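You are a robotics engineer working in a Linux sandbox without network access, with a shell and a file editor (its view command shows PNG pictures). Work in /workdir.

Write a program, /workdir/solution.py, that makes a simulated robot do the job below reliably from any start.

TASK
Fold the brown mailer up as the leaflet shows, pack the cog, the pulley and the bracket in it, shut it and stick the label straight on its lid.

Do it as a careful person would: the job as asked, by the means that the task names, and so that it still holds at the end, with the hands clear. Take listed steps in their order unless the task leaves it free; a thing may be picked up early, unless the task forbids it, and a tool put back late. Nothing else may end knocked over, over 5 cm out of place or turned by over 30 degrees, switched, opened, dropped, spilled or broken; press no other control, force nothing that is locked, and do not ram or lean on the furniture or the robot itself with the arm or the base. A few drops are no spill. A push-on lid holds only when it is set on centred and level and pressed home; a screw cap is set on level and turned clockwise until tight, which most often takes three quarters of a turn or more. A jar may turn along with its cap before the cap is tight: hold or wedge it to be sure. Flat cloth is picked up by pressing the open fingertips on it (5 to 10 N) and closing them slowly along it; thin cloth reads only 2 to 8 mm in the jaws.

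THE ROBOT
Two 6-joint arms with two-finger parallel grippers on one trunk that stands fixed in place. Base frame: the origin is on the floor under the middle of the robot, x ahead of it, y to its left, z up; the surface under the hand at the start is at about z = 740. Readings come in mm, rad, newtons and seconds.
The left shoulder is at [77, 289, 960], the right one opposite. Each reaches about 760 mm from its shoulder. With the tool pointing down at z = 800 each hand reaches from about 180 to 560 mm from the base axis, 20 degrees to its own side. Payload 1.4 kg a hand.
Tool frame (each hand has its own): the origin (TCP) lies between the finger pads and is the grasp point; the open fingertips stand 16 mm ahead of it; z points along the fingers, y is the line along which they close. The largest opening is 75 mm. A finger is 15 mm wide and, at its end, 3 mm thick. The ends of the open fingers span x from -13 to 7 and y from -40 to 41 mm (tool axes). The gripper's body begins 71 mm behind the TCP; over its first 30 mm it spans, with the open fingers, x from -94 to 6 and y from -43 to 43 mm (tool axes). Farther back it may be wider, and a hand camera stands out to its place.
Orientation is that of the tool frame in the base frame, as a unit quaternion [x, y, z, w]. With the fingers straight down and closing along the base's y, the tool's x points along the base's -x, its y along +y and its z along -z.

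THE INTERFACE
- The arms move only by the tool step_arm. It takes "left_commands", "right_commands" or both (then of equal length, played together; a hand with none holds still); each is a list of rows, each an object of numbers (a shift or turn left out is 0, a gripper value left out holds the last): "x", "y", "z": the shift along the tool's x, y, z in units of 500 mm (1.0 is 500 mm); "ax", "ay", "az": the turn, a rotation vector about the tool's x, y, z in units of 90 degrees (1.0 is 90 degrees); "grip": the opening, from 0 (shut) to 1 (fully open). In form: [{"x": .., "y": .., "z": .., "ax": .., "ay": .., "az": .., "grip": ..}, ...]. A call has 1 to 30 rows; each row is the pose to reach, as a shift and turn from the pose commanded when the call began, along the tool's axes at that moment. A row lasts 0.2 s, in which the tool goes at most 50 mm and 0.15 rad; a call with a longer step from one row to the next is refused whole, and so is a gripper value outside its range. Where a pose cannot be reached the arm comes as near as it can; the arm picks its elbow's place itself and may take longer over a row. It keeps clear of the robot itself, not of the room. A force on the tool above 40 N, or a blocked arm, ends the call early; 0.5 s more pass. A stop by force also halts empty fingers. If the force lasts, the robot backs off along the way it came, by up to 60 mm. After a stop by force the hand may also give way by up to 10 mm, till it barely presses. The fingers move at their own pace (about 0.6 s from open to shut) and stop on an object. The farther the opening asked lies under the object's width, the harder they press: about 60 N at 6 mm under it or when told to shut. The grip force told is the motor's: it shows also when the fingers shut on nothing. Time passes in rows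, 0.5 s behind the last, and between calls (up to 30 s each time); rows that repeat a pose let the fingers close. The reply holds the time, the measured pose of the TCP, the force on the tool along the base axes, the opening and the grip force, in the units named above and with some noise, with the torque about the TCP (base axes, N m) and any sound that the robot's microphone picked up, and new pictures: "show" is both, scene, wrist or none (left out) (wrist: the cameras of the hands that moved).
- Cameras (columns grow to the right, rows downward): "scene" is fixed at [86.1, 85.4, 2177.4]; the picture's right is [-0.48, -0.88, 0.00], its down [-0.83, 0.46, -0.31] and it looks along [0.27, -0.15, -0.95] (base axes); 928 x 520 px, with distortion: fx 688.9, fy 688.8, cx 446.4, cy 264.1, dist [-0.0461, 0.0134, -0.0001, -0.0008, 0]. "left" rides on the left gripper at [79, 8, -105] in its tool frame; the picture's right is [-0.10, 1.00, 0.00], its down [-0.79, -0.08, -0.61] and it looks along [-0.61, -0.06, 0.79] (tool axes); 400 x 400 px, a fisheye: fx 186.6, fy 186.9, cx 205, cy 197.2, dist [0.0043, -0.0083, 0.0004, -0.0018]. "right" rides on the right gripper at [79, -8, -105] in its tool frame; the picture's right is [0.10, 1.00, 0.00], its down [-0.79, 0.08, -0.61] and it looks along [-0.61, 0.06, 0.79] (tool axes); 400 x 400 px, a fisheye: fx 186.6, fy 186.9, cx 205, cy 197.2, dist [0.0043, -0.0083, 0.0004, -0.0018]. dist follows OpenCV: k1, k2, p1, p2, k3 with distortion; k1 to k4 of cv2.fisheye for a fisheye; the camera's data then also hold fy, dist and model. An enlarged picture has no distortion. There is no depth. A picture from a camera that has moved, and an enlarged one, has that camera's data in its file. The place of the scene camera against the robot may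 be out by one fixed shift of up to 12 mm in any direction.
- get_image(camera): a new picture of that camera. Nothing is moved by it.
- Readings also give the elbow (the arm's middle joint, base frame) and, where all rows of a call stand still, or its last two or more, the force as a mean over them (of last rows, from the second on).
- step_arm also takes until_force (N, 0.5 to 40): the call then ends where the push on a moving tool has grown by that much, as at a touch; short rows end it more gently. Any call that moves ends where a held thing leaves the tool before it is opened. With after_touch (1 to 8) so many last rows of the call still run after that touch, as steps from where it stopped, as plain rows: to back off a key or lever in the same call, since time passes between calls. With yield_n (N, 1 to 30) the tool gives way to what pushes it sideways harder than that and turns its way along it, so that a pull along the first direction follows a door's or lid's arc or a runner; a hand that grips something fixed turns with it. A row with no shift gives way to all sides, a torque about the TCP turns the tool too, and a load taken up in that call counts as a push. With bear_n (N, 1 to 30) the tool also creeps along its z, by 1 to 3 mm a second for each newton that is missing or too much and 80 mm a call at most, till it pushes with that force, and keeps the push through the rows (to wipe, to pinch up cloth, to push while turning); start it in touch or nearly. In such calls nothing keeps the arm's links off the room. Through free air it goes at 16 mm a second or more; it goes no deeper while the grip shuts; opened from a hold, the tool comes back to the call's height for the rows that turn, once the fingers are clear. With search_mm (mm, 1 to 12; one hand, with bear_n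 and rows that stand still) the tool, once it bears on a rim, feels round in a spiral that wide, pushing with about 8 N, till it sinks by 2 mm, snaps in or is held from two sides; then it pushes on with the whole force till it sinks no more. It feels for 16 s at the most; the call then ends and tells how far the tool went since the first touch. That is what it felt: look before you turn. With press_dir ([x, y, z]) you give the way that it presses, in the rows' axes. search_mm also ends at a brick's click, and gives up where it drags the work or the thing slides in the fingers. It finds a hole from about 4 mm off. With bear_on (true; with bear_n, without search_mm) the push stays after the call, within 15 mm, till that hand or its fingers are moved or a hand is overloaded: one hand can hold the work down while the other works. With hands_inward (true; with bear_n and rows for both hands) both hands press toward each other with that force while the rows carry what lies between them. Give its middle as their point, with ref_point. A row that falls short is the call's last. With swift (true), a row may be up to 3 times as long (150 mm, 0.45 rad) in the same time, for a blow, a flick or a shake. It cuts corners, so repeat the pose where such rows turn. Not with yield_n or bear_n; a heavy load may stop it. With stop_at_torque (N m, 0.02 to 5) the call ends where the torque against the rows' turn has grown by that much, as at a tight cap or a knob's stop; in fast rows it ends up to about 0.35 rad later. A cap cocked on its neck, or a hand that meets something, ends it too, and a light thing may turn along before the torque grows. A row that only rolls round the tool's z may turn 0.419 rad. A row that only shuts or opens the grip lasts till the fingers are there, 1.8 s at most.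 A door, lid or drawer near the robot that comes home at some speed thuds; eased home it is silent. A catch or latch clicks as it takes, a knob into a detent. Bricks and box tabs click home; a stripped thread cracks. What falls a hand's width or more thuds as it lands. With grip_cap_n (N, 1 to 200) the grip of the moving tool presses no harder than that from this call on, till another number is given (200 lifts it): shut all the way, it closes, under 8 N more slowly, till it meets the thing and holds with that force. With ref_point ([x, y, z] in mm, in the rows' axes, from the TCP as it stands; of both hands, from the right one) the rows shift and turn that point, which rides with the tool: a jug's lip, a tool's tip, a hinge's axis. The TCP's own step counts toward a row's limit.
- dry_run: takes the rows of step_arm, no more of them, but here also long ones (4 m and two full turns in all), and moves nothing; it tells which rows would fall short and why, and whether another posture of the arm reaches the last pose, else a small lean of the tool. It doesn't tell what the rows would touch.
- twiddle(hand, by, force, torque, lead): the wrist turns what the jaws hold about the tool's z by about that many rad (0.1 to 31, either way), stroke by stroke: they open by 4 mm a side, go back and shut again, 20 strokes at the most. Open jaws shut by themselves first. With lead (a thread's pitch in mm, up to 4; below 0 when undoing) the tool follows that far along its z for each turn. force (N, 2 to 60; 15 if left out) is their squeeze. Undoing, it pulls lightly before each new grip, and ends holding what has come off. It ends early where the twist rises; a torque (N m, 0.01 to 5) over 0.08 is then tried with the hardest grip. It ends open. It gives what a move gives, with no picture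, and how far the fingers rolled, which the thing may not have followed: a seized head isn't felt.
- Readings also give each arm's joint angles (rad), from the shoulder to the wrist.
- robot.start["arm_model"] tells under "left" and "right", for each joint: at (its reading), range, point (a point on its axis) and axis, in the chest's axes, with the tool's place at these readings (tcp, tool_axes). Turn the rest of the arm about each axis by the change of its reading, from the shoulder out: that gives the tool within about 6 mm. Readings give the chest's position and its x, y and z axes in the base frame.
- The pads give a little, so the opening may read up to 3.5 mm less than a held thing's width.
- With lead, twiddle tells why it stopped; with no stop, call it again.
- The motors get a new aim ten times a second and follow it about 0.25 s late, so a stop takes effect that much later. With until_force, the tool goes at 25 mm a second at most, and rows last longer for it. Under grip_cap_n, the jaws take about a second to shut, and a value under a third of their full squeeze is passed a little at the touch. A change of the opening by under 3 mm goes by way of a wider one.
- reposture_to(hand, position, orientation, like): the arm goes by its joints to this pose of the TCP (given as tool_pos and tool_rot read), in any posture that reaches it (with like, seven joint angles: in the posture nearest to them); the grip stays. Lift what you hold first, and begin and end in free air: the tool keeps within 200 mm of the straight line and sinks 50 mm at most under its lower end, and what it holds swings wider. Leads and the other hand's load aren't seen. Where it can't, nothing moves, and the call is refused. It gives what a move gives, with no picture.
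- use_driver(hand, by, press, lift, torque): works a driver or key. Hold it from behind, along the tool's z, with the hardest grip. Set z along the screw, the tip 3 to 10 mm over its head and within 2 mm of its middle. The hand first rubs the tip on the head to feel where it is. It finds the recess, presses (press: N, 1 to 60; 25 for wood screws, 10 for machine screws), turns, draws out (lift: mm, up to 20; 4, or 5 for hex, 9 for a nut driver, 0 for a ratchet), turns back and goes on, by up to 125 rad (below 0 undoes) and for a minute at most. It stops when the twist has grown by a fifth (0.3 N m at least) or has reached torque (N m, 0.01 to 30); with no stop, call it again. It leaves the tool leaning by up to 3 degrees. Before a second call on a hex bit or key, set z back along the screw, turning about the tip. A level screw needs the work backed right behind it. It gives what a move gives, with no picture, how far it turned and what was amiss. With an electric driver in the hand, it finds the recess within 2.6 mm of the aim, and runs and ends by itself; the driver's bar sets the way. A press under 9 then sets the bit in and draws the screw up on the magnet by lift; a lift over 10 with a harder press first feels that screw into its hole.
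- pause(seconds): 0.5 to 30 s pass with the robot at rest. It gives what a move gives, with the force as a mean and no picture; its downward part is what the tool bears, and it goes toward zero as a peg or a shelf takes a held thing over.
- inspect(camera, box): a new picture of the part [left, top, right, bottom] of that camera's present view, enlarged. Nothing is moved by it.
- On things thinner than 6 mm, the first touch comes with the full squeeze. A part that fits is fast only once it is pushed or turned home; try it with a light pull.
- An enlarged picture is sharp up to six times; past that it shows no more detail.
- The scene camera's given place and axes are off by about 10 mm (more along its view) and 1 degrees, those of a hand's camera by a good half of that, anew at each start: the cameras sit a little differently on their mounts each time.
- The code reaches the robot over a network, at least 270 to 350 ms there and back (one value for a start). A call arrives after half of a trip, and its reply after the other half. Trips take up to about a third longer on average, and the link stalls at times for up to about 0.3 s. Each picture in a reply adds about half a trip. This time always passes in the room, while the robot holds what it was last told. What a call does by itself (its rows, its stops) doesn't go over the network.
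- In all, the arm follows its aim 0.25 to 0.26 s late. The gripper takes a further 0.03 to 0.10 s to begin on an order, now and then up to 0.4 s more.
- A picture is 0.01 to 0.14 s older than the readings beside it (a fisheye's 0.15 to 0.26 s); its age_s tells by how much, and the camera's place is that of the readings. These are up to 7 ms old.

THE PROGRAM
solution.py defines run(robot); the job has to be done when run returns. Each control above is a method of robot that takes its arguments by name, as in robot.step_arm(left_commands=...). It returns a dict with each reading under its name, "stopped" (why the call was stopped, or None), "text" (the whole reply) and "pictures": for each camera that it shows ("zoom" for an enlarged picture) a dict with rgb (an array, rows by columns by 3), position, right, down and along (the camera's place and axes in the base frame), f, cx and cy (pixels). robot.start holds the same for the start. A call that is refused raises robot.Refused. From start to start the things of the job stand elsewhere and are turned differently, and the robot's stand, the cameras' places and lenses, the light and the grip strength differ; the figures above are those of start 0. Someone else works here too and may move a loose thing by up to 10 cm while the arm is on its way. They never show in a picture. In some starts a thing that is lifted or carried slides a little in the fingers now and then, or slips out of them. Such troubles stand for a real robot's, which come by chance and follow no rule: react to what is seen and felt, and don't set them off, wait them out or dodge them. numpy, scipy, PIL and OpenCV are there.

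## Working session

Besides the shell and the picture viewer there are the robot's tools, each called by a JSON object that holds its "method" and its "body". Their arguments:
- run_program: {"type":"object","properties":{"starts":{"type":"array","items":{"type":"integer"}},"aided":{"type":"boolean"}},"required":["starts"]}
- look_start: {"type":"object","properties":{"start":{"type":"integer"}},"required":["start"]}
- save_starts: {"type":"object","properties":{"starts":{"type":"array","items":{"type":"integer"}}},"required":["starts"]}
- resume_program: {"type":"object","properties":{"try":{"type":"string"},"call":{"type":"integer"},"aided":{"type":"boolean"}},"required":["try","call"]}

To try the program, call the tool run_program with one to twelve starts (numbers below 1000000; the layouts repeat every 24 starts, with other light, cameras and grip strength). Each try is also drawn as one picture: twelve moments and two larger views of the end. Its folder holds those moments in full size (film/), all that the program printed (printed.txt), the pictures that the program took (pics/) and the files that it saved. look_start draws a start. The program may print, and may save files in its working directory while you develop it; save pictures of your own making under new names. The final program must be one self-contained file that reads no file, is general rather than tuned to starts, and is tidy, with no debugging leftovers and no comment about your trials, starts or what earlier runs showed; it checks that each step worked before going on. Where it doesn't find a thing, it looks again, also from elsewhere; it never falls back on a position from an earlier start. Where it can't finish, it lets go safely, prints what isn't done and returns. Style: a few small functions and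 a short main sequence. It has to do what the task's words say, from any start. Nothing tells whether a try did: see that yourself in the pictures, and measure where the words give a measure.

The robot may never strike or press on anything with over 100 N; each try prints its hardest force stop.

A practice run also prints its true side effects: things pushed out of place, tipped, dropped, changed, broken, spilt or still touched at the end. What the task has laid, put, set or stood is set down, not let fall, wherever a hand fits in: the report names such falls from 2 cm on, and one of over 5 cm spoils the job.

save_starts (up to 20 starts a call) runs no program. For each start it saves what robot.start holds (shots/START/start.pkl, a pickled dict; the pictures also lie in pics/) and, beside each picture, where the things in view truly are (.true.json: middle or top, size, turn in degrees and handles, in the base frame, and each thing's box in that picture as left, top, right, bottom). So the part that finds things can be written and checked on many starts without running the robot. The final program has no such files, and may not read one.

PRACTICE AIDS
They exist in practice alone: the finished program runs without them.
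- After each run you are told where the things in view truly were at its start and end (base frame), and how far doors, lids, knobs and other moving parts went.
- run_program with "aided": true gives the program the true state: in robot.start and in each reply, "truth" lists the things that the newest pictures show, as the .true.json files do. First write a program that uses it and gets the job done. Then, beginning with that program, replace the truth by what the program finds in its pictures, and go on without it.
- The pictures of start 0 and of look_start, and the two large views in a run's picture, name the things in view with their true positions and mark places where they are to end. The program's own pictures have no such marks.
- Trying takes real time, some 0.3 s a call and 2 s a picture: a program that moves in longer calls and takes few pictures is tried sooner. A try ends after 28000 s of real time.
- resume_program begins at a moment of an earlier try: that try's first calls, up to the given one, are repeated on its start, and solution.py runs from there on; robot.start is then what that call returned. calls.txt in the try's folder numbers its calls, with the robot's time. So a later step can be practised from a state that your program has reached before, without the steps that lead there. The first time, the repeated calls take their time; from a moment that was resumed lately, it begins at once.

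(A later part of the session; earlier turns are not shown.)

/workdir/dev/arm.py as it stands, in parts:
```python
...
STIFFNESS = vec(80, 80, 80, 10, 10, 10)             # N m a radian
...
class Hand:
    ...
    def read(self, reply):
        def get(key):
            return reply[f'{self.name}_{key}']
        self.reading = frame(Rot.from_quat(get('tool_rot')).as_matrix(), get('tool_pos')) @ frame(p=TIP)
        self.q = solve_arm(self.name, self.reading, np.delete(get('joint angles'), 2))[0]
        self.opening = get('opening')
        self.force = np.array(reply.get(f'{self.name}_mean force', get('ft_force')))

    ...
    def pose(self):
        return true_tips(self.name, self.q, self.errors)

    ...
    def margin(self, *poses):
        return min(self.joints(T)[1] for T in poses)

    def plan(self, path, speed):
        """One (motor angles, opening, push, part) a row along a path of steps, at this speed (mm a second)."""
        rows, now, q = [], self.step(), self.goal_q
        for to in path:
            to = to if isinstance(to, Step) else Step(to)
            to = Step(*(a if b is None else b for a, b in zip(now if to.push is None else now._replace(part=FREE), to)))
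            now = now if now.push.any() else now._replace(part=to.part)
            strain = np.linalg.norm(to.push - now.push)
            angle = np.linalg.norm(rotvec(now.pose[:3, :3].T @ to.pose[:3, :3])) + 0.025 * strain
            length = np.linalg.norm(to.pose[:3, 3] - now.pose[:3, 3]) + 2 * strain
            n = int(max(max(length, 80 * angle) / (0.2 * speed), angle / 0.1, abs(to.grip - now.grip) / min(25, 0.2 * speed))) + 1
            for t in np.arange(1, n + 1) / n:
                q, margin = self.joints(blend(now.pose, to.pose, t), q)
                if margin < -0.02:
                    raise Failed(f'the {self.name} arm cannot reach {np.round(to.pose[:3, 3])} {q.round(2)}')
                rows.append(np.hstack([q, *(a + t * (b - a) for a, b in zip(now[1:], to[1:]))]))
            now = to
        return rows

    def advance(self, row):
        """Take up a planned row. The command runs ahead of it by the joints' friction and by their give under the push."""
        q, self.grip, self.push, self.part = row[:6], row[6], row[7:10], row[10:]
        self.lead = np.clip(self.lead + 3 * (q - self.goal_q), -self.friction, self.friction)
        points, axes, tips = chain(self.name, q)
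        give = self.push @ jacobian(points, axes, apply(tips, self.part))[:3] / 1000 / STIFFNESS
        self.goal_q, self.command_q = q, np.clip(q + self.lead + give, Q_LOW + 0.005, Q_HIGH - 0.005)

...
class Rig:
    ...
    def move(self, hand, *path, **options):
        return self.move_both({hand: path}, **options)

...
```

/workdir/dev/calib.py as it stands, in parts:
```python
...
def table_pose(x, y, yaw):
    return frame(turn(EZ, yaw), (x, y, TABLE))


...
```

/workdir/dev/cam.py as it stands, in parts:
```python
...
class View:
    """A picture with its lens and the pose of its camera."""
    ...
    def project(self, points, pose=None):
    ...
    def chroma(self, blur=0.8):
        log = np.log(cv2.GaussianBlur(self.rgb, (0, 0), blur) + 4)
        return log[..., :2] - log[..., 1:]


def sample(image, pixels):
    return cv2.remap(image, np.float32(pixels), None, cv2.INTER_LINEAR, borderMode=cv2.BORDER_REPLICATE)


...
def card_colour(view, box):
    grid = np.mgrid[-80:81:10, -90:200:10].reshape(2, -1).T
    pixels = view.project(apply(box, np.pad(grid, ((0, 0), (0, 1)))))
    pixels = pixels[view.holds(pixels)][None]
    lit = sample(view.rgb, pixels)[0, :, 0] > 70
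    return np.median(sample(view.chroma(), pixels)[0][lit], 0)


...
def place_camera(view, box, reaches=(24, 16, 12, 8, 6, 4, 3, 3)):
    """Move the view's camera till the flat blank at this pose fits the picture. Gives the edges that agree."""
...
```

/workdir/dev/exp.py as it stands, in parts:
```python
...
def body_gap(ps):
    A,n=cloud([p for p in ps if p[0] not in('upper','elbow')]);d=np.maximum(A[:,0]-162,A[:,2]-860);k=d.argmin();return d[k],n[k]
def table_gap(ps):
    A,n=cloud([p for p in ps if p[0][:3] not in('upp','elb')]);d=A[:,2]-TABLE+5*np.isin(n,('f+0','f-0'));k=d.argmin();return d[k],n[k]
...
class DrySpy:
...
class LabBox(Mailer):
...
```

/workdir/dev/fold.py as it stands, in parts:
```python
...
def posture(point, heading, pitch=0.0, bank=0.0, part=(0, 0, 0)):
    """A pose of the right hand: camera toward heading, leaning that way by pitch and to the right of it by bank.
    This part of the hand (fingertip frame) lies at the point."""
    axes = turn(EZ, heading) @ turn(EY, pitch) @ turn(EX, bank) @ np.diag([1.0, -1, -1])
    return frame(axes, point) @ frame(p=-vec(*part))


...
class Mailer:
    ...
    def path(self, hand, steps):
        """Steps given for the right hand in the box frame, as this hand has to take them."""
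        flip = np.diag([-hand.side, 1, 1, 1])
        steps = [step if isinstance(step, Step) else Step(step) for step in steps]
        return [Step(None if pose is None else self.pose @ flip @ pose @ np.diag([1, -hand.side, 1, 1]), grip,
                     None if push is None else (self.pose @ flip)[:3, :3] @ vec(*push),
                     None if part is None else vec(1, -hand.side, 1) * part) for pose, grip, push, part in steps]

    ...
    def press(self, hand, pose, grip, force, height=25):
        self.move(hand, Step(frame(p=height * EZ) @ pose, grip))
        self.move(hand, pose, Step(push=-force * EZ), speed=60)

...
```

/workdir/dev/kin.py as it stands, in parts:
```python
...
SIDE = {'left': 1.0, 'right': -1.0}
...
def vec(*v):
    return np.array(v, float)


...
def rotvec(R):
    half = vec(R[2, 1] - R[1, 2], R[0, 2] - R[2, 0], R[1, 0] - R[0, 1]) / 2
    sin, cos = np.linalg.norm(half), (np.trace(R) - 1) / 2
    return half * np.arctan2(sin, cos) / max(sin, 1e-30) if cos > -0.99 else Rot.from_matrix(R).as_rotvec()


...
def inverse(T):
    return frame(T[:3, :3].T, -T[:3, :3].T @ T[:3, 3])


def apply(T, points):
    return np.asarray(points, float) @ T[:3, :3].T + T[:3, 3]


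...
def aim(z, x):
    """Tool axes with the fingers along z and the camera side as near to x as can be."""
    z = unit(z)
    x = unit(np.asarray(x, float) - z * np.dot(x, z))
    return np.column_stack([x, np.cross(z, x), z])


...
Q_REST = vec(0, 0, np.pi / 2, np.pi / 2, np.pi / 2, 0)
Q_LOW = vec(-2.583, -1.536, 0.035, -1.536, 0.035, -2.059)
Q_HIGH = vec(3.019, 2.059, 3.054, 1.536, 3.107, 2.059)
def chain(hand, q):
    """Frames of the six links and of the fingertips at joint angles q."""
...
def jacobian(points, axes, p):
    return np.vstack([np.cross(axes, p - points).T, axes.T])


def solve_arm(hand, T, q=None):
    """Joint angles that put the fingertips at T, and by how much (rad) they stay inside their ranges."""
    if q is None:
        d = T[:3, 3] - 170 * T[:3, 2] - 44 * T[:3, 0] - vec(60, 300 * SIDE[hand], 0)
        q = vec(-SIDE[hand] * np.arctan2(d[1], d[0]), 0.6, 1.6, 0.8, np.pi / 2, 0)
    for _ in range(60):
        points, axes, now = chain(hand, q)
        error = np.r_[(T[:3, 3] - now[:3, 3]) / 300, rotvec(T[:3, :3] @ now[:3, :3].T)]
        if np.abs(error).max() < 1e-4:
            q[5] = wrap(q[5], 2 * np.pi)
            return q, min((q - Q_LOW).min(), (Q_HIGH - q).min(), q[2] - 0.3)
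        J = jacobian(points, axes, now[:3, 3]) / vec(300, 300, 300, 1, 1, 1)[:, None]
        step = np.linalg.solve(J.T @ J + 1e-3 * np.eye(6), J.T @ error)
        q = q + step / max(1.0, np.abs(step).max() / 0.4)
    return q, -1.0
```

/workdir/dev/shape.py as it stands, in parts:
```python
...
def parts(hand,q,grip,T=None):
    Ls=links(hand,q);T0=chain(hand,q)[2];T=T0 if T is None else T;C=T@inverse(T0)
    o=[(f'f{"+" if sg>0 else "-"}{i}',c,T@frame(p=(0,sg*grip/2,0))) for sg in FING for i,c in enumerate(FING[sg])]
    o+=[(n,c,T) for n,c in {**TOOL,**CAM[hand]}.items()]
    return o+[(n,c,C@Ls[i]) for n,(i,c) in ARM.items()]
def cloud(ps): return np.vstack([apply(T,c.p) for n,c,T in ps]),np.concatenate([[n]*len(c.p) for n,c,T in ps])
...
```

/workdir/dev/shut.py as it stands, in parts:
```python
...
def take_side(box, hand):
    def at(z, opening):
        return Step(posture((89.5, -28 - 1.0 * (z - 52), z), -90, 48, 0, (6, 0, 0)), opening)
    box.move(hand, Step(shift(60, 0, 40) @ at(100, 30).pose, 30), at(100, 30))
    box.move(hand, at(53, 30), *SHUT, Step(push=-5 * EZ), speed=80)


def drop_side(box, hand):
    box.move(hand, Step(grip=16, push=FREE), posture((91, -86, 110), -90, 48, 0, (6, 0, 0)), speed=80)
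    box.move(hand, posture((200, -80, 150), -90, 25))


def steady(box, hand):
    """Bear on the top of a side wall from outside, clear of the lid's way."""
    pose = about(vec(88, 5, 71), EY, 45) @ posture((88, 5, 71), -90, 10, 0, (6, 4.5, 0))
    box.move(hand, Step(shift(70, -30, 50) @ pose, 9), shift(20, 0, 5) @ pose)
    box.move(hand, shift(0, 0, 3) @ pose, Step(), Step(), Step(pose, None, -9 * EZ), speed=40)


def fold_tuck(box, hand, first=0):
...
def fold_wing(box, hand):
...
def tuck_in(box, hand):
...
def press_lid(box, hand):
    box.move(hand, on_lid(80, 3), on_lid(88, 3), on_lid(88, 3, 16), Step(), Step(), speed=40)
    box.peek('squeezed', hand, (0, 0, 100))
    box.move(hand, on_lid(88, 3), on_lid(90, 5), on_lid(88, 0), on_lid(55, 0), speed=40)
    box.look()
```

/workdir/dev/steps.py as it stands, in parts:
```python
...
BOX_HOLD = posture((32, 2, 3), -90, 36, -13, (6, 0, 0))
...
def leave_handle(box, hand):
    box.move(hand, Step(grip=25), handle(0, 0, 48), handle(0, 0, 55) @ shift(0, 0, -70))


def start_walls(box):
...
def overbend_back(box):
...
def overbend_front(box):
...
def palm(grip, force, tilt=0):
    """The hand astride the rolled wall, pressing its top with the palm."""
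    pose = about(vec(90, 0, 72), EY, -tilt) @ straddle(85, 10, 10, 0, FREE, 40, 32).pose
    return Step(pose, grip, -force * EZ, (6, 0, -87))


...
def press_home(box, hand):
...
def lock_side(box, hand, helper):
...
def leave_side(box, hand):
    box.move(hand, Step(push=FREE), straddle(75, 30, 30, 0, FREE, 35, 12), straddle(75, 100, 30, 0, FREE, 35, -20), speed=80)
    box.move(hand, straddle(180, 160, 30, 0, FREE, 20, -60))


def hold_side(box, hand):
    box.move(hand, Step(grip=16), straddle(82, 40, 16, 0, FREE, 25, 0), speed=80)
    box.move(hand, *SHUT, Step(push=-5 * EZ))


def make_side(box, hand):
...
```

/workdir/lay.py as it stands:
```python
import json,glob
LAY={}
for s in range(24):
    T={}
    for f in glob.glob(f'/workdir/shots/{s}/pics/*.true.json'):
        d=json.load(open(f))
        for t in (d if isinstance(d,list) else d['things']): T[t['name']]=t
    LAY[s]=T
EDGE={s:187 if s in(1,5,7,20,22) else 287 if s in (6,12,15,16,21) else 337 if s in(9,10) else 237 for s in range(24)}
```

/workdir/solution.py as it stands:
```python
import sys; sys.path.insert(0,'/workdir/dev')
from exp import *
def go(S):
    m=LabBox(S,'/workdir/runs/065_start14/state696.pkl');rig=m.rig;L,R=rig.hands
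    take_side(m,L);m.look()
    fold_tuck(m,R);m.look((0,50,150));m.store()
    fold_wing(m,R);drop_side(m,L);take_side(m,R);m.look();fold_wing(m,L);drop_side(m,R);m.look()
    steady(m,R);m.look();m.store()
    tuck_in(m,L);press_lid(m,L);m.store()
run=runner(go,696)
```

```bash
cd /workdir; for r in 054 063 064 065 026; do echo "--- $r"; tail -n +3 runs/${r}_start14/solution.py; done; ls runs | head -30 | tr '\n' ' '
```

```text
--- 054
def go(S):
    m=LabBox(S,'/workdir/runs/026_start14/state419.pkl');L,R=m.rig.hands
    c=(70,0,0);m.look()
    start_walls(m);m.look();carry(m,L,table_pose(392,10,-90));m.look();m.store()
    overbend_front(m);overbend_back(m);m.store()
    leave_handle(m,L)
    m.move(L,posture((200,-20,130),-90,20));m.look();m.press(L,BOX_HOLD,0,17,90);m.look(c);m.all();m.store()
    fold_ear(m,R,1);fold_ear(m,R,-1);m.store()
    square_walls(m,R);m.all();m.store()
    raise_side(m,R);m.all();m.store()
    roll_side(m,R);m.all();m.store()
    close_side(m,R);m.all();m.store()
    m.move(R,Step(grip=30),Step(),straddle(75,35,30,0,lean=40),speed=80);m.look(c);m.all();m.store()
run=runner(go,419)
--- 063
def go(S):
    m=LabBox(S,'/workdir/runs/055_start14/state576.pkl');L,R=m.rig.hands
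    lock_side(m,R,L)
    hold_side(m,R);m.look();m.all();m.store()
    make_side(m,L)
run=runner(go,576)
--- 064
def go(S):
    m=LabBox(S,'/workdir/runs/063_start14/state647.pkl');L,R=m.rig.hands
    m.expect(check=0)
    m.move(L, palm(13, 0), palm(13, 6), palm(22, 6), speed=40)
    press_home(m,L)
    leave_side(m,L);leave_side(m,R);m.look();m.all();m.store()
    for h,p,r in ((L,(511,156,748),50),(L,(432,298,748),50),(L,(541,264,748),50),(R,(510,-414,800),110)):
        m.rig.move(h,posture(vec(*p)+(-50,0,50),180-(30 if p[1]==156 else 0),30),Step(grip=75))
        m.rig.wait();m.wrist(h,apply(inverse(m.pose),p),r)
    m.rig.move(R,posture((420,-414,810),180,65));m.rig.wait();m.wrist(R,apply(inverse(m.pose),p),70)
    m.rig.scene_view(vec(*p)+np.array([(-100,-100,0),(100,100,0),(-100,100,0),(100,-100,0)]))
run=runner(go,647)
--- 065
def pack(m,h,p,heading,width,x):
    g=posture((*p,TABLE+9),heading,40,0,(-2,0,-3))
    m.rig.move(h,Step(shift(0,0,110)@g,width+25));m.rig.move(h,shift(0,0,30)@g,g,*SHUT,Step(),speed=80)
    m.rig.move(h,shift(0,0,120)@g);m.S.log('open',h.opening)
    b=18*np.sign(x);t=posture((x,10 if x else 14,12+abs(b)*.35),-90,40 if x else 38,b,(-2,0,-3))
    m.move(h,shift(120,-70,120)@t,shift(0,-45,110)@t)
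    m.move(h,shift(-.25*x,-15,70)@t,shift(-.15*x,-5,30)@t,t,Step(push=-2*EZ),speed=70);m.peek('set',h,part=(-2,0,-3))
    m.move(h,Step(grip=width+7,push=FREE),Step(),Step(),shift(-.1*x,0,25)@t,shift(-.25*x,-15,70)@t,shift(0,-45,110)@t,speed=70)
    m.move(h,shift(120,-70,120)@t);m.look()
    if not m.dry: m.S.log([(t['name'],apply(inverse(m.pose)@m.G,t['centre']).round(),t['tilt']) for t in m.S.truth if t['name'] in('cog','pulley','bracket')])
def go(S):
    m=LabBox(S,'/workdir/runs/064_start14/state667.pkl');L,R=m.rig.hands
    g=posture((511,156,TABLE+10),110,49,0,(-2,0,-3))
    m.rig.move(L,Step(shift(-30,60,110)@g,70),shift(-20,50,30)@g,g,*SHUT,shift(-10,40,25)@g,shift(-30,70,50)@g,posture((400,420,TABLE+50),180,49),posture((400,420,TABLE+10),180,49,0,(-2,0,-3)),Step(grip=70),Step(),Step(),posture((400,420,TABLE+90),180,50))
    pack(m,L,(400,420),180,43,-51)
    pack(m,L,(541-8,264+6),145,44,51)
    pack(m,L,(432,298),180,38,0);m.store()
    take_side(m,L);m.look();fold_tuck(m,R);m.look((0,50,150));m.store()
    fold_wing(m,R);m.store()
    drop_side(m,L);take_side(m,R);m.look()
    fold_wing(m,L);drop_side(m,R);m.look();m.all();m.store()
    tuck_in(m,L);m.store()
run=runner(go,667)
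--- 026
import copy,re
def go(S):
    m=LabBox(S,'/workdir/runs/024_start14/state415.pkl');rig=m.rig;L,R=rig.hands;rep=m.rep
    m.slide(table_pose(370,0,-90),{L:(-110,20),R:(110,20)});m.look();S.log(xyyaw(m.pose))
    m.move(R,posture((200,-30,130),-30,10));m.store()
    def test(a,b,ang):
        m.move(R,posture((200,-30,130),-30,10),posture(a,*ang))
        h=copy.copy(R);rows=h.plan(m.path(R,[posture(b,*ang)]),np.linalg.norm(vec(*a)-b)/5.9)
        if m.dry: return
        r=S.dry_run(right_commands=h.commands(rows));k=re.search(r'row (\d+)',r['text'])
        if not k or 'meet' not in r['text']: S.log(r['text'][:150]);return
        q=rows[int(k[1])-1][:6];f=lambda g:f'{g[0]:.0f} {g[1]}/{g[2]}'
        S.log(k[1],'act',f(arm_gap(parts('left',L.q,L.grip),parts('right',q,R.grip))),'cmd',f(arm_gap(parts('left',L.command_q,L.grip),parts('right',q,R.grip))),'body' if 'body' in r['text'] else '')
    for hold in ((0,32,0),(-90,0,-35),(-45,0,0)):
        m.move(R,posture((200,-30,130),-30,10))
        m.press(L,posture((20,0,2),*hold),0,20)
        test((170,-30,10),(0,-30,10),(0,10,0))
        test((170,-30,70),(0,-30,70),(0,10,0))
        test((170,0,10),(-20,0,10),(-90,0,-30))
        test((170,0,70),(-40,0,70),(-90,0,-60))
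        m.move(R,posture((200,-30,130),-30,10))
        m.release(L)
run=runner(go,415)
003_start0 004_start16 005_start16 006_start14 006_start23 007_start14 008_start14 009_start14 010_start14 011_start14 012_start14 013_start14 014_start14 015_start14 016_start14 017_start14 018_start14 019_start14 020_start14 021_start14 022_start14 023_start14 024_start14 025_start14 026_start14 027_start14 028_start14 029_start14 030_start14 031_start14 
```

```bash
cd /workdir; cat > feas.py <<'E'
import sys; sys.path.insert(0,'/workdir/dev')
from exp import *
import inspect
REC=[]
class Rec(Dry):
    def move_both(self,paths,speed=150,**o):
        fr=[f for f in inspect.stack() if ('steps.py' in f.filename or 'shut.py' in f.filename)]
        name=(fr[-1].function+(':%d'%fr[-1].lineno if fr[-1].function=='start_walls' else '')) if fr else 'glue'
        if name=='make_side': name=fr[-2].function
        plans={h:h.plan(p,300) for h,p in paths.items()};n=max(map(len,plans.values()))
        for i in range(n):
            for h,p in plans.items(): h.advance(p[((i+1)*len(p)-1)//n]);h.q=h.goal_q;h.opening=h.grip
            if i%3==2 or i==n-1:
                for h in plans: REC.append((name,h.name,inverse(self.box.pose)@h.goal,h.grip,h.push@self.box.pose[:3,:3],h.part))
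        return True
def record(seq):
    m=LabBox(DrySpy(),'/workdir/runs/026_start14/state419.pkl');m.rig.__class__=Rec;m.pose=table_pose(385,0,-90);seq(m,*m.rig.hands)
def evaluate(B,low=None):
    out={};Q={}
    for name,h,T,g,push,part in REC:
        q,m=solve_arm(h,B@T,Q.get(h))
        if m<0: q,m=solve_arm(h,B@T)
        why='R'
        if m>-1:
            Q[h]=q;p,a,tp=chain(h,q);qc=q+(B[:3,:3]@push)@jacobian(p,a,apply(tp,part))[:3]/1000/STIFFNESS
            mm=np.r_[np.min([q-Q_LOW,Q_HIGH-q,qc-Q_LOW,Q_HIGH-qc],0),min(q[2],qc[2])-.45];m=mm.min();why=str(mm.argmin()+1)
            b=body_gap(parts(h,qc,g))[0]/100
            if b<m: m,why=b,'b'
            if low is not None: low.append((name,h,apply(inverse(B),cloud(parts(h,q,g))[0])))
        out[name,h[0]]=min(out.get((name,h[0]),(9,)),(m,why))
    return out
def seq(m,L,R):
    start_walls(m);overbend_front(m);overbend_back(m);leave_handle(m,L);m.move(L,posture((200,-20,130),-90,20));m.press(L,BOX_HOLD,0,17,90)
    make_side(m,R);lock_side(m,R,L);hold_side(m,R);make_side(m,L);m.move(L, palm(13, 0));press_home(m,L);leave_side(m,L);leave_side(m,R)
    take_side(m,L);fold_tuck(m,R);fold_wing(m,R);drop_side(m,L);take_side(m,R);fold_wing(m,L);drop_side(m,R);steady(m,R);tuck_in(m,L);press_lid(m,L)
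if __name__=='__main__':
    record(seq)
    from multiprocessing import Pool
    S=[(X,Y) for X in (355,385,420,460) for Y in (-40,0,50,100)]
    res=Pool(2).map(evaluate,[table_pose(X,Y,-90) for X,Y in S])
    print(' '*20,' '.join(f'{X}/{Y:<3}' for X,Y in S))
    for k in res[0]:
        if min(r[k][0] for r in res)<.05: print(f'{k[0]:18}{k[1]} ',' '.join(f'{r[k][0]*100:4.0f}:{r[k][1]} ' if r[k][0]<.08 else '   .   ' for r in res))
    low=[];evaluate(table_pose(400,0,-90),low);pickle.dump(low,open('dev/low.pkl','wb'))
E
time python feas.py
```

```text
peek 110 1 r:cam~right inner
peek 158 -1 r:body~right wing
peek 110 2 r:cam~right inner
peek 140 1 r:cam~right inner
peek front 3 l:body~front
peek raised 3 l:body~front
peek over -1 r:f+3~right inner
peek closed -1 r:f-2~right top
peek 110 5 r:f+2~lid
peek 158 -1 l:body~left wing
peek 110 5 r:f+2~lid
peek 140 -1 l:cam~left inner
peek front 5 r:f+2~lid
peek raised 5 r:f+2~lid
peek over -1 l:f-2~left inner
peek closed -1 l:f+2~left topTraceback (most recent call last):
  File "/workdir/feas.py", line 37, in <module>
    record(seq)
    ~~~~~~^^^^^
  File "/workdir/feas.py", line 17, in record
    m=LabBox(DrySpy(),'/workdir/runs/026_start14/state419.pkl');m.rig.__class__=Rec;m.pose=table_pose(385,0,-90);seq(m,*m.rig.hands)
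                                                                                                                 ~~~^^^^^^^^^^^^^^^^
  File "/workdir/feas.py", line 35, in seq
    take_side(m,L);fold_tuck(m,R);fold_wing(m,R);drop_side(m,L);take_side(m,R);fold_wing(m,L);drop_side(m,R);steady(m,R);tuck_in(m,L);press_lid(m,L)
                   ~~~~~~~~~^^^^^
  File "/workdir/dev/shut.py", line 44, in fold_tuck
    box.move(hand, *(at(a, np.interp(a, (85, 122), (4, 30)), 5) for a in sweep(a0, a1)), speed=60)
    ~~~~~~~~^^^^^^^^^^^^^^^^^^^^^^^^^^^^^^^^^^^^^^^^^^^^^^^^^^^^^^^^^^^^^^^^^^^^^^^^^^^^^^^^^^^^^^
  File "/workdir/dev/fold.py", line 38, in move
    return self.rig.move(hand, *self.path(hand, steps), **options)
           ~~~~~~~~~~~~~^^^^^^^^^^^^^^^^^^^^^^^^^^^^^^^^^^^^^^^^^^
  File "/workdir/dev/arm.py", line 160, in move
    return self.move_both({hand: path}, **options)
           ~~~~~~~~~~~~~~^^^^^^^^^^^^^^^^^^^^^^^^^
  File "/workdir/feas.py", line 10, in move_both
    plans={h:h.plan(p,300) for h,p in paths.items()};n=max(map(len,plans.values()))
             ~~~~~~^^^^^^^
  File "/workdir/dev/arm.py", line 118, in plan
    raise Failed(f'the {self.name} arm cannot reach {np.round(to.pose[:3, 3])} {q.round(2)}')
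arm.Failed: the right arm cannot reach [389. -40. 899.] [ 0.45  0.54  2.77 -1.61  0.82 -1.44]

real	0m3.674s
user	0m3.716s
sys	0m0.052s
```

```bash
cd /workdir; python - <<'E'
s=open('dev/kin.py').read()
a=s.index('def solve_arm')
s=s[:a]+'''def solve_arm(hand, T, q=None, room=0.03):
    """Joint angles that put the fingertips at T, and their margin (rad) to the ends of their ranges.
    Where a joint would run out of room the hand leans instead, and the lean is taken off the margin."""
    if q is None:
        d = T[:3, 3] - 170 * T[:3, 2] - 44 * T[:3, 0] - vec(60, 300 * SIDE[hand], 0)
        q = vec(-SIDE[hand] * np.arctan2(d[1], d[0]), 0.6, 1.6, 0.8, np.pi / 2, 0)
        q[5] = -SIDE[hand] * rotvec(chain(hand, q)[2][:3, :3].T @ aim(chain(hand, q)[2][:3, 2], T[:3, 0]))[2]
    scale = vec(20, 20, 20, 1, 1, 1)
    for i in range(40):
        points, axes, now = chain(hand, q)
        error = np.r_[T[:3, 3] - now[:3, 3], rotvec(T[:3, :3] @ now[:3, :3].T)] / scale
        J = jacobian(points, axes, now[:3, 3]) / scale[:, None]
        step, free = np.zeros(6), np.ones(6, bool)
        for _ in range(3):
            step += np.linalg.solve((J * free).T @ (J * free) + 1e-3 * np.eye(6), (J * free).T @ (error - J @ step))
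            allowed = np.clip(q + step, Q_LOW + room, Q_HIGH - room) - q
            stopped = np.abs(allowed - step) > 1e-9
            if not stopped.any() or np.abs(error[:3]).max() > 3 and i < 4:
                break
            step, free = allowed, free & ~stopped
        q = q + step / max(1.0, np.abs(step).max() / 0.4)
        if np.abs(step).max() < 1e-4:
            break
    return q, min((q - Q_LOW).min(), (Q_HIGH - q).min()) - np.linalg.norm(error)
'''
s=s.replace('Q_LOW = vec(-2.583, -1.536, 0.035,','Q_LOW = vec(-2.583, -1.536, 0.42,')
open('dev/kin.py','w').write(s)
s=open('dev/arm.py').read()
s=s.replace("np.delete(get('joint angles'), 2))[0]","np.delete(get('joint angles'), 2), -1)[0]").replace('if margin < -0.02:','if margin < -0.22:')
open('dev/arm.py','w').write(s)
s=open('feas.py').read()
s=s.replace("m=mm.min();why","m=m if m<.029 else mm.min();why").replace("min(q[2],qc[2])-.45]","9]").replace("m.pose=table_pose(385,0,-90);","m.pose=table_pose(385,0,-90);m.peek=lambda *a,**k:0;").replace("if m<0: q,m=solve_arm(h,B@T)","if m<-.1: q,m=max((q,m),solve_arm(h,B@T),key=lambda r:r[1])").replace("<.08","<.03").replace("<.05","<.0")
open('feas.py','w').write(s)
E
time python feas.py
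```

```text
                     355/-40 355/0   355/50  355/100 385/-40 385/0   385/50  385/100 420/-40 420/0   420/50  420/100 460/-40 460/0   460/50  460/100
start_walls:73    r     .       .       .       .       .       .       .       .       .       .       .       2:3     .       .       3:3   -11:3 
start_walls:75    l     .       .       .       .       .       .       .       .       .       .       .      -2:4   -70:4   -71:4   -73:4  -120:R 
start_walls:76    r     .       .       .       .       .       .       .       .       .       .       .       2:3     .       .       3:3   -11:3 
start_walls:77    r     .       .       .       .       .       .       .       .       .       .       .       .       .       .       .      -2:3 
start_walls:81    l     .       .       .       .       .       .       .       .       .       .       .      -2:4   -71:4   -72:4   -75:4  -124:R 
start_walls:82    r     .       .       .       .       .       .       .       .       .       .       .       3:3     .       2:3    -3:3  -470:R 
start_walls:85    l     .       .       .       .       .       .       .       .       .       .       .      -1:4   -58:3   -49:3   -86:3   -95:3 
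start_walls:87    l     .       .       .       .       .       .       .       1:4     .       .      -2:4    -8:4   -10:3   -43:3   -95:3  -670:R 
start_walls:88    r     .       .       .       .       .       .       .       .       .       .       .       .       .       .      -1:3    -8:3 
start_walls:90    l     .       .       .       .       .       .       .       .       .       .       .       .       .       .       1:4  -120:R 
overbend_back     r     .       .       .       .       .       .       .       .       .       .       .       .    -381:R  -110:R  -1205:R  -131:R 
glue              l    -8:b   -11:b   -14:b   -17:b     .       .       .       .       .       .       .       .       .       .       .       .   
square_walls      r   -15:b   -15:b   -15:b   -15:b     .       .       .       .       0:3     .       .       0:3  -1007:R   -91:3   -88:3  -139:R 
lock_side         l     .       .       .       .       .       .       .       .       .       .       .       .     -72:3   -65:3   -63:3  -857:R 
fold_ear          l     .       .      -0:6   -16:6     .       .       1:6   -13:6     .       .       2:6   -11:6     .       .       .      -8:6 
square_walls      l   -15:b   -15:b   -15:b   -15:b     .       .       .       .       .       .      -0:3  -148:R   -87:3   -91:3  -112:R  -1250:R 
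take_side         l   -15:b   -16:b   -18:b   -20:b    -4:b    -4:b    -4:b    -4:b     .       .       .       .       .       .       .       .   
fold_tuck         r    -0:4    -1:4     1:4     .       3:4     3:4     .       .       .       .       .       .       .       .       .       .   
drop_side         l   -19:b   -19:b   -19:b   -19:b     0:b     0:b     0:b     0:b     .       .       .       .       .       .       .       .   
take_side         r   -17:b   -16:b   -15:b   -14:b    -4:b    -4:b    -4:b    -4:b     .       .       .       .       .       .       .       .   
drop_side         r   -19:b   -19:b   -19:b   -19:b     0:b     0:b     0:b     0:b     .       .       .       .       .       .       .       .   
tuck_in           l     .       .       .       .       .       .       .       .       3:3     .       .       .     -53:3   -42:3     3:4     .   
real	0m12.990s
user	0m20.155s
sys	0m0.384s
```

```bash
cd /workdir; python - <<'E'
s=open('dev/kin.py').read()
a=s.index('    scale = vec(20')
s=s[:a]+'''    scale, low, high = vec(30, 30, 30, 1, 1, 1), Q_LOW + room, Q_HIGH - room
    for _ in range(40):
        q = np.clip(q, low, high)
        points, axes, now = chain(hand, q)
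        error = np.r_[T[:3, 3] - now[:3, 3], rotvec(T[:3, :3] @ now[:3, :3].T)] / scale
        J = jacobian(points, axes, now[:3, 3]) / scale[:, None]
        for _ in range(3):
            step = np.linalg.solve(J.T @ J + (1e-3 + 0.3 * np.linalg.norm(error)) * np.eye(6), J.T @ error)
            at_end = np.where(step < 0, q <= low, q >= high) * np.abs(step)
            if not at_end.any():
                break
            J[:, at_end.argmax()] = 0
        if np.abs(step).max() < 1e-4:
            break
        q = q + step / max(1.0, np.abs(step).max() / 0.4)
    return q, min((q - Q_LOW).min(), (Q_HIGH - q).min()) - np.linalg.norm(error)
'''
open('dev/kin.py','w').write(s)
E
time python feas.py
```

```text
                     355/-40 355/0   355/50  355/100 385/-40 385/0   385/50  385/100 420/-40 420/0   420/50  420/100 460/-40 460/0   460/50  460/100
start_walls:73    r     .       .       .       .       .       .       .       .       .       .       .       2:3     .       .       3:3   -11:3 
start_walls:75    l     .       .       .       .       .       .       .       .       .       .       .      -2:4    -1:4    -3:4    -8:4   -13:4 
start_walls:76    r     .       .       .       .       .       .       .       .       .       .       .       2:3     .       .       3:3   -11:3 
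start_walls:77    r     .       .       .       .       .       .       .       .       .       .       .       .       .       .       .      -2:3 
start_walls:81    l     .       .       .       .       .       .       .       .       .       .       .      -2:4    -1:4    -3:4    -8:4   -13:4 
start_walls:82    r     .       .       .       .       .       .       .       .       .       .       .       3:3     .       2:3    -3:3   -10:3 
start_walls:85    l     .       .       .       .       .       .       .       .       .       .       .      -0:4    -8:3    -6:3    -7:4   -12:4 
start_walls:87    l     .       .       .       .       .       .       .       1:4     .       .      -2:4    -8:4    -9:3    -8:4   -13:4   -18:4 
start_walls:88    r     .       .       .       .       .       .       .       .       .       .       .       .       .       .      -1:3    -8:3 
start_walls:90    l     .       .       .       .       .       .       .       .       .       .       .       .       .       .       1:4    -5:4 
overbend_back     r     .       .       .       .       .       .       .       .       .       .       .       .     -10:3    -8:3    -7:3   -10:3 
glue              l    -8:b   -11:b   -14:b   -17:b     .       .       .       .       .       .       .       .       .       .       .       .   
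square_walls      r   -15:b   -15:b   -15:b   -15:b     .       .       .       .       0:3     .       .       0:3   -13:3   -10:3   -10:3   -14:3 
lock_side         l     .       .       .       .       .       .       .       .       .       .       .       .      -9:3    -7:3    -7:3    -8:3 
fold_ear          l     .       .      -0:6   -16:6     .       .       1:6   -13:6     .       .       2:6   -11:6     .       .       .      -8:6 
square_walls      l   -15:b   -15:b   -15:b   -15:b     .       .       .       .       .       .      -0:3    -6:3    -9:3   -10:3   -14:3   -19:3 
take_side         l   -15:b   -16:b   -18:b   -20:b    -4:b    -4:b    -4:b    -4:b     .       .       .       .       .       .       .       .   
fold_tuck         r    -0:4    -1:4     1:4     .       3:4     3:4     .       .       .       .       .       .       .       .       .       .   
drop_side         l   -19:b   -19:b   -19:b   -19:b     0:b     0:b     0:b     0:b     .       .       .       .       .       .       .       .   
take_side         r   -17:b   -16:b   -15:b   -14:b    -4:b    -4:b    -4:b    -4:b     .       .       .       .       .       .       .       .   
drop_side         r   -19:b   -19:b   -19:b   -19:b     0:b     0:b     0:b     0:b     .       .       .       .       .       .       .       .   
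tuck_in           l     .       .       .       .       .       .       .       .       3:3     .       .       .      -9:3    -3:3     3:4     .   
real	0m12.821s
user	0m20.200s
sys	0m0.184s
```

```bash
cd /workdir; python - <<'E'
import pickle,numpy as np
low=pickle.load(open('dev/low.pkl','rb'))
D={}
for n,h,P in low: D.setdefault((n,h[0]),[]).append(P)
for k,v in D.items():
    P=np.vstack(v);l=P[P[:,2]<85]
    s=''
    if len(l):
        x=np.abs(l[:,0]);o=l[x>150]
        if len(o): s=' '.join(f'y{a}:{np.abs(o[(o[:,1]>=a)&(o[:,1]<a+50),0]).max():.0f}' for a in range(-250,300,50) if ((o[:,1]>=a)&(o[:,1]<a+50)).any())
    b=(P[:,1]-0.4*P[:,2]).max()
    if s or b>150: print(k,s,'| back',round(b),round(P[:,1].max()))
E
```

```text
('start_walls:69', 'r') y-50:293 y0:293 y50:293 | back 68 124
('start_walls:70', 'r') y-50:296 y0:296 y50:296 | back 69 122
('start_walls:73', 'l') y-50:294 y0:294 y50:294 | back 68 124
('start_walls:75', 'l') y-50:217 y0:293 y50:289 y100:283 | back 129 189
('start_walls:77', 'r') y-100:168 | back 49 92
('start_walls:78', 'l') y-200:307 y-100:233 y-50:244 y0:285 y50:281 y100:272 | back 91 161
('start_walls:79', 'l') y-100:225 y-50:234 y0:220 | back 31 87
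('start_walls:80', 'r') y-100:168 | back -76 -29
('start_walls:81', 'l') y-50:244 y0:291 y50:286 y100:274 | back 129 189
('start_walls:82', 'r') y100:210 | back 132 194
('start_walls:83', 'l') y-200:255 y-150:263 y-100:294 y-50:297 y0:297 y50:297 y100:283 | back 91 154
('start_walls:85', 'l') y-200:235 y-100:281 y-50:286 y0:237 y50:218 y100:286 | back 138 215
('start_walls:86', 'l') y-50:216 y0:228 y50:216 | back 109 177
('start_walls:87', 'l') y-200:166 y-150:176 y-100:224 y-50:227 y0:243 y50:303 y100:311 y150:247 | back 140 210
('start_walls:88', 'r') y100:210 | back 132 194
('start_walls:89', 'r') y100:243 | back 111 189
('start_walls:90', 'l') y-150:265 y-50:294 y0:293 y50:307 y100:310 | back 113 183
('overbend_front', 'r') y0:184 y50:188 | back 51 115
('overbend_front', 'l') y-150:268 y-50:312 y0:315 y50:315 | back 72 123
('overbend_back', 'r') y-100:191 y-50:215 y50:151 | back 169 258
('overbend_back', 'l') y-200:283 y-150:290 y-50:294 y0:294 y50:294 | back 68 120
('leave_handle', 'l') y-50:296 y0:296 y50:296 | back 69 122
('fold_ear', 'r') y-200:238 y-150:245 y-100:365 y-50:365 y0:336 y50:370 y100:336 | back 113 125
('square_walls', 'r')  | back 167 255
('raise_side', 'r') y-200:262 y-150:262 y-100:288 y-50:315 y0:315 y50:315 | back 72 123
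('roll_side', 'r') y-50:293 y0:285 | back 29 79
('lock_side', 'l')  | back 160 249
('fold_ear', 'l') y-200:238 y-150:245 y-100:365 y-50:365 y0:356 y50:373 y100:353 | back 112 134
('square_walls', 'l')  | back 167 255
('raise_side', 'l') y-200:262 y-150:260 y-100:288 y-50:312 y0:315 y50:315 | back 72 123
('roll_side', 'l') y-50:297 y0:285 | back 29 79
('fold_wing', 'r') y0:298 y50:294 | back 94 155
('fold_wing', 'l') y0:297 y50:293 | back 94 155
```

```bash
cd /workdir; cat > t26.py <<'E'
import sys; sys.path.insert(0,'/workdir/dev')
from exp import *
from lay import *
for s in range(24):
    d=pickle.load(open(f'shots/{s}/start.pkl','rb'));v=View(d['pictures']['scene']);T=LAY[s];m=T['brown mailer'];B=table_pose(*m['centre'][:2],m['yaw'])
    p0=v.pose.copy()
    try: e=place_camera(v,B,(12,8,6,4,3,3))
    except Exception as x: print(s,x);continue
    ch=v.chroma();g=np.stack(np.meshgrid(np.arange(350,650,10),np.arange(-500,500,10),[TABLE]),-1).reshape(1,-1,3)
    w=np.median(sample(ch,v.project(g))[0],0);c=card_colour(v,B)
    o=[]
    for k in('cog','pulley','bracket'):
        P=np.array(T[k]['centre'])+np.stack(np.meshgrid(np.arange(-14,15,3),np.arange(-14,15,3),[4]),-1).reshape(1,-1,3)
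        x=sample(ch,v.project(P))[0]-w;n=np.linalg.norm(x,axis=1);o.append(np.median(x[n>np.percentile(n,70)],0))
    print(s,len(e[0]),'wood',w,np.median(sample(v.rgb,v.project(g))[0],0),'card',c-w,*o)
E
python t26.py; tail -n +3 runs/006_start23/solution.py | head -50
```

```text
0 179 wood [0.24 0.36] [146.78 108.14  71.43] card [-0.01  0.02] [ 0.61 -1.46] [-0.21 -0.32] [-1.59 -0.22]
1 137 wood [0.19 0.26] [154.55 118.06  82.28] card [0.   0.06] [-0.16 -0.25] [0.2  1.56] [-1.4  -0.18]
2 208 wood [0.14 0.27] [133.19 112.87  82.88] card [0.   0.02] [ 0.58 -1.43] [0.24 1.89] [-0.63 -0.19]
3 184 wood [0.22 0.33] [171.03 133.64  92.72] card [-0.04 -0.  ] [ 0.52 -1.34] [-0.2  -0.28] [-1.79 -0.21]
4 190 wood [0.26 0.36] [168.33 130.18  87.68] card [-0.08 -0.  ] [ 0.52 -1.42] [0.14 2.09] [-0.26 -0.3 ]
5 135 wood [0.18 0.35] [134.24 110.11  74.53] card [-0.05  0.01] [ 0.58 -1.51] [0.16 2.1 ] [-1.59 -0.24]
6 209 wood [0.18 0.33] [145.34 120.9   84.75] card [-0.03  0.01] [ 0.52 -1.43] [0.18 1.79] [-1.36 -0.18]
7 133 wood [0.2  0.32] [187.62 140.06  91.69] card [0.   0.05] [ 0.59 -1.32] [-0.2  -0.31] [-0.16 -0.22]
8 179 wood [0.21 0.33] [128.46  98.05  67.91] card [-0.02  0.01] [ 0.62 -1.5 ] [0.18 1.14] [-1.31 -0.23]
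9 116 wood [0.25 0.37] [144.77 112.87  75.56] card [-0.05  0.  ] [ 0.54 -1.45] [0.16 1.78] [-1.41 -0.2 ]
10 126 wood [0.17 0.28] [184.04 148.37 108.67] card [-0.04 -0.  ] [ 0.52 -1.36] [0.17 2.45] [-1.8  -0.21]
11 218 wood [0.18 0.33] [160.55 129.82  89.73] card [-0.01  0.01] [ 0.56 -1.4 ] [0.19 2.06] [-1.54 -0.21]
12 91 wood [0.22 0.38] [172.73 134.48  88.8 ] card [-0.05 -0.01] [ 0.54 -1.39] [0.17 1.87] [-1.22 -0.21]
13 161 wood [0.27 0.36] [146.1  110.51  74.29] card [-0.07 -0.  ] [ 0.5  -1.46] [0.17 1.92] [-1.53 -0.24]
14 121 wood [0.3  0.42] [155.9  109.86  68.9 ] card [-0.08 -0.  ] [ 0.51 -1.49] [0.13 2.28] [-1.78 -0.23]
15 134 wood [0.23 0.33] [168.82 126.08  87.14] card [-0.08  0.  ] [ 0.53 -1.47] [0.11 1.97] [-1.54 -0.23]
16 197 wood [0.25 0.36] [149.87 117.76  79.82] card [-0.09 -0.  ] [ 0.45 -1.37] [0.12 2.44] [-0.26 -0.33]
17 167 wood [0.25 0.42] [145.04 110.15  68.19] card [-0.04  0.01] [ 0.52 -1.41] [0.14 2.49] [-1.5  -0.06]
18 79 wood [0.3  0.38] [183.47 126.45  80.94] card [-0.05  0.01] [ 0.54 -1.4 ] [0.18 2.14] [-1.31 -0.21]
19 169 wood [0.25 0.26] [160.51 118.02  87.58] card [-0.08 -0.01] [ 0.54 -1.48] [0.13 1.82] [-1.55 -0.23]
20 199 wood [0.26 0.4 ] [157.29 121.23  79.39] card [-0.08 -0.  ] [ 0.49 -1.35] [0.12 1.24] [-0.95 -0.18]
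21 145 wood [0.29 0.39] [168.66 127.11  82.68] card [-0.04  0.  ] [ 0.54 -1.41] [0.14 2.33] [-0.56 -0.12]
22 190 wood [0.34 0.43] [173.3  120.33  76.01] card [-0.06  0.01] [ 0.54 -1.46] [0.11 1.02] [-1.18 -0.2 ]
23 120 wood [0.29 0.32] [148.66 107.5   75.49] card [-0.1  -0.02] [ 0.5  -1.47] [0.12 1.85] [-1.19 -0.21]
import pickle
def run(robot):
    rng=np.random.default_rng(0)
    out=[]
    park={'left':[200,560,1000],'right':[200,-560,1000]}
    for h in HANDS: robot.reposture_to(hand=h,position=park[h],orientation=[0,1,0,0])
    out.append(('scene',robot.get_image(camera='scene')))
    out.append(('start',robot.start))
    out.append(('dry',robot.dry_run(left_commands=[{'x':.05},{'z':1.5}])))
    c=[t for t in robot.start['truth'] if t['name']=='brown mailer'][0]['centre']
    for h in HANDS:
        n=0
        while n<30:
            R=rotation(np.r_[rng.normal(0,.4,2),0])@turn(EZ,rng.uniform(-140,140))@aim(-EZ,-EX)
            if R[2,2]>-.6: continue
            p=vec(c[0]+rng.uniform(-80,80),c[1]+rng.uniform(-150,150),740+rng.uniform(70,150))
            q,m=solve_arm(h,frame(R,p))
            if m<.12: continue
            n+=1
            tp=p-R@TIP
            try: r=robot.reposture_to(hand=h,position=tp.tolist(),orientation=Rot.from_matrix(R).as_quat().tolist(),like=np.insert(q,2,0).tolist())
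            except robot.Refused as e: continue
            r=robot.step_arm(**{h+'_commands':[{'grip':float(n%2)}]*3},show='wrist')
            r['q']=q; r['cmd']=frame(R,p)
            out.append((h,r))
        out.append(('zoom',robot.inspect(camera=h,box=[120,120,290,290])))
        robot.step_arm(**{h+'_commands':[{'z':-.08},{'z':-.16}]})
        robot.reposture_to(hand=h,position=park[h],orientation=[0,1,0,0])
    pickle.dump(out,open('out.pkl','wb'))
```

```bash
cd /workdir; ls runs/054_start14/pics | head -6; python - <<'E'
import cv2,glob,numpy as np,re
def pick(r,i):
    f=sorted(glob.glob(f'runs/{r}_start14/pics/*zoom.png'),key=lambda x:int(re.findall(r'(\d+)_zoom',x)[0]));return f[i]
rows=[]
for r,i in (('054',5),('054',20),('054',-6),('063',-8),('064',-11),('076',9)):
    im=cv2.imread(pick(r,i));l=np.log(cv2.GaussianBlur(im.astype(np.float32),(0,0),1.2)+4);c=l[...,2]-l[...,1];g=l[...,1]-l[...,0]
    a=cv2.applyColorMap(np.uint8(np.clip((c-.15)/.3*255,0,255)),cv2.COLORMAP_JET);b=cv2.applyColorMap(np.uint8(np.clip((c-.6*g+.1)/.24*255,0,255)),cv2.COLORMAP_JET)
    rows.append(cv2.resize(np.vstack([im,a,b])[:,130:800],None,fx=.42,fy=.42,interpolation=cv2.INTER_AREA))
cv2.imwrite('v/a.png',np.hstack(rows))
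E
```

```text
466_zoom.json
466_zoom.png
475_zoom.json
475_zoom.png
478_zoom.json
478_zoom.png
```

View /workdir/v/a.png

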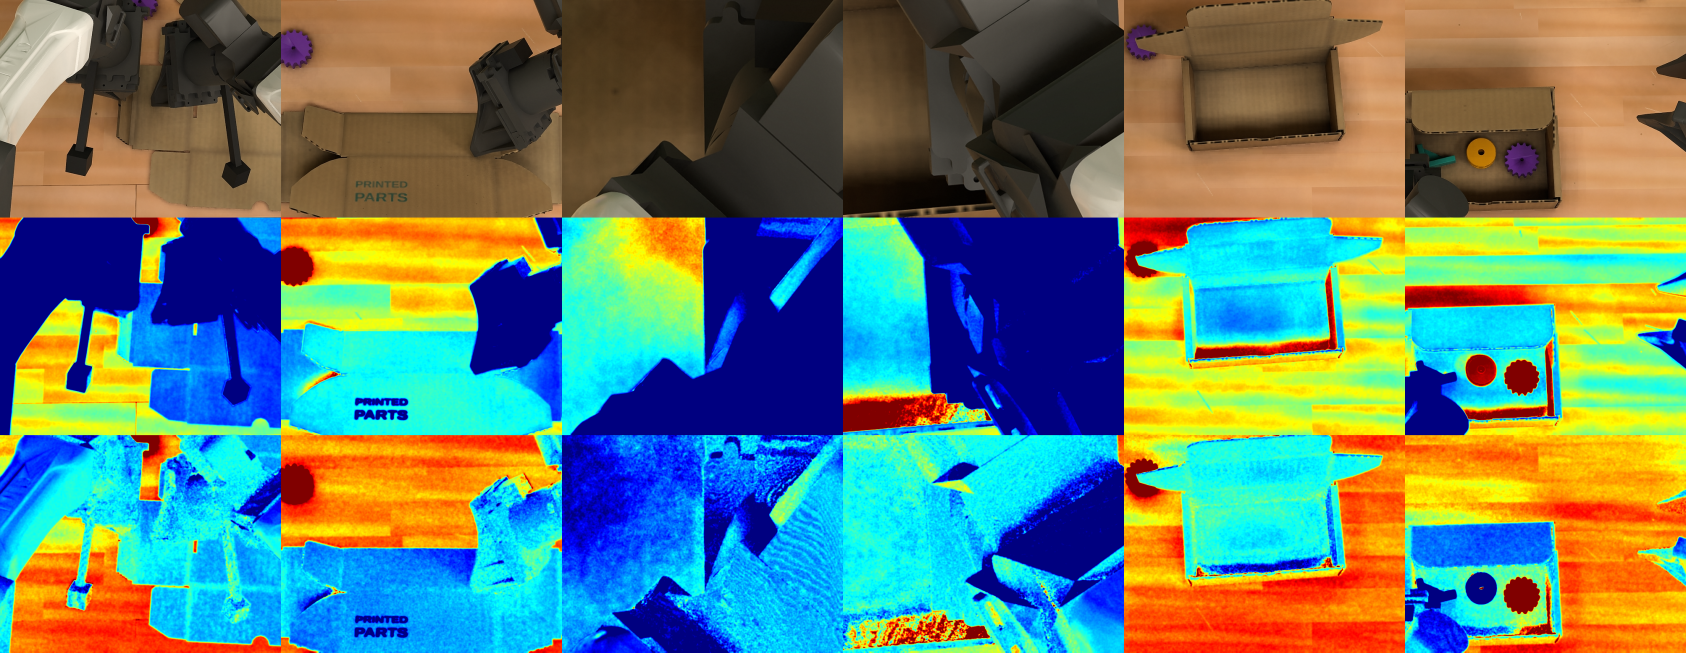

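```bash
cd /workdir; cat > t27.py <<'E'
import sys; sys.path.insert(0,'/workdir/dev')
from exp import *
for pitch in (0,20,40,48,52):
    print(pitch,[(r,round(solve_arm('left',posture((60+r,300,TABLE+9),180,pitch,0,(-2,0,-3)))[1],2)) for r in (160,200,250,480,550,600,640,660,680,700,720)], table_gap([p for p in parts('left',solve_arm('left',posture((460,300,TABLE+9),180,pitch,0,(-2,0,-3)))[0],50) if p[0]=='cam']))
for p in ((214,297),(240,381),(265,411),(269,163),(298,190)):
    for pitch in (0,20,40):
        o=[]
        for hd in range(60,301,30):
            q,m=solve_arm('left',posture((*p,TABLE+9),hd,pitch,0,(-2,0,-3)));o.append(f"{hd}:{min(m,body_gap(parts('left',q,70))[0]/100):.2f}")
        print(p,pitch,*o)
low=pickle.load(open('dev/low.pkl','rb'))
P=np.vstack([P for n,h,P in low]);o=P[(P[:,2]<24)&(P[:,0]<-140)]
print(' '.join(f'y{a}:{np.abs(o[(o[:,1]>=a)&(o[:,1]<a+25),0]).max():.0f}' for a in range(-250,300,25) if ((o[:,1]>=a)&(o[:,1]<a+25)).any()))
E
python t27.py | sed 's/np.float64//g'
```

```text
0 [(160, (0.41)), (200, (0.58)), (250, (0.8)), (480, (0.26)), (550, (-0.2)), (600, (-0.39)), (640, (-0.55)), (660, (-0.64)), (680, (-0.72)), (700, (-0.82)), (720, (-0.92))] ((121.99780280113828), np.str_('cam'))
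20 [(160, (0.07)), (200, (0.22)), (250, (0.41)), (480, (1.1)), (550, (0.52)), (600, (-0.05)), (640, (-0.21)), (660, (-0.29)), (680, (-0.38)), (700, (-0.48)), (720, (-0.58))] ((81.32590808918644), np.str_('cam'))
40 [(160, (-0.28)), (200, (-0.13)), (250, (0.06)), (480, (1.06)), (550, (1.18)), (600, (0.85)), (640, (0.47)), (660, (0.14)), (680, (-0.04)), (700, (-0.14)), (720, (-0.25))] ((31.934171917027697), np.str_('cam'))
48 [(160, (-0.41)), (200, (-0.27)), (250, (-0.08)), (480, (0.91)), (550, (1.21)), (600, (1.06)), (640, (0.76)), (660, (0.57)), (680, (0.32)), (700, (-0.0)), (720, (-0.11))] ((11.041768702431682), np.str_('cam'))
52 [(160, (-0.48)), (200, (-0.34)), (250, (-0.14)), (480, (0.85)), (550, (1.07)), (600, (1.08)), (640, (0.87)), (660, (0.7)), (680, (0.5)), (700, (0.2)), (720, (-0.04))] ((0.5567536922731051), np.str_('cam'))
(214, 297) 0 60:-0.46 90:-0.09 120:-0.05 150:0.02 180:0.02 210:0.02 240:-0.05 270:-0.09 300:-0.46
(214, 297) 20 60:-0.28 90:-0.09 120:-0.20 150:-0.39 180:-0.39 210:-0.39 240:-0.31 270:-0.09 300:-0.28
(214, 297) 40 60:-0.32 90:-0.09 120:-0.33 150:-0.72 180:-0.42 210:-0.78 240:-0.46 270:-0.09 300:-0.34
(240, 381) 0 60:-0.18 90:0.17 120:0.21 150:0.02 180:0.02 210:0.02 240:0.12 270:0.17 300:-0.20
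(240, 381) 20 60:-0.37 90:-0.03 120:0.05 150:-0.38 180:-0.39 210:-0.39 240:-0.08 270:0.17 300:-0.07
(240, 381) 40 60:-0.56 90:-0.25 120:-0.07 150:-0.65 180:-0.72 210:-0.54 240:-0.19 270:0.17 300:-0.06
(265, 411) 0 60:-0.28 90:0.16 120:0.46 150:0.16 180:0.04 210:0.08 240:0.37 270:0.42 300:0.05
(265, 411) 20 60:-0.45 90:-0.08 120:0.30 150:-0.18 180:-0.30 210:-0.25 240:0.17 270:0.42 300:0.18
(265, 411) 40 60:-0.61 90:-0.28 120:0.08 150:-0.40 180:-0.61 210:-0.47 240:0.05 270:0.39 300:0.03
(269, 163) 0 60:0.09 90:0.46 120:0.50 150:0.20 180:0.08 210:0.12 240:0.41 270:0.06 300:-0.36
(269, 163) 20 60:0.22 90:0.46 120:0.34 150:-0.16 180:-0.28 210:-0.21 240:0.21 270:-0.14 300:-0.51
(269, 163) 40 60:0.14 90:0.39 120:0.14 150:-0.36 180:-0.57 210:-0.44 240:0.02 270:-0.33 300:-0.66
(298, 190) 0 60:0.38 90:0.75 120:0.79 150:0.49 180:0.37 210:0.41 240:0.69 270:0.21 300:-0.26
(298, 190) 20 60:0.30 90:0.59 120:0.50 150:0.13 180:-0.04 210:0.05 240:0.50 270:-0.03 300:-0.41
(298, 190) 40 60:0.01 90:0.53 120:0.24 150:-0.07 180:-0.28 210:-0.15 240:0.20 270:-0.23 300:-0.58
y-25:249 y0:249 y25:247 y50:270 y75:276 y100:269
```

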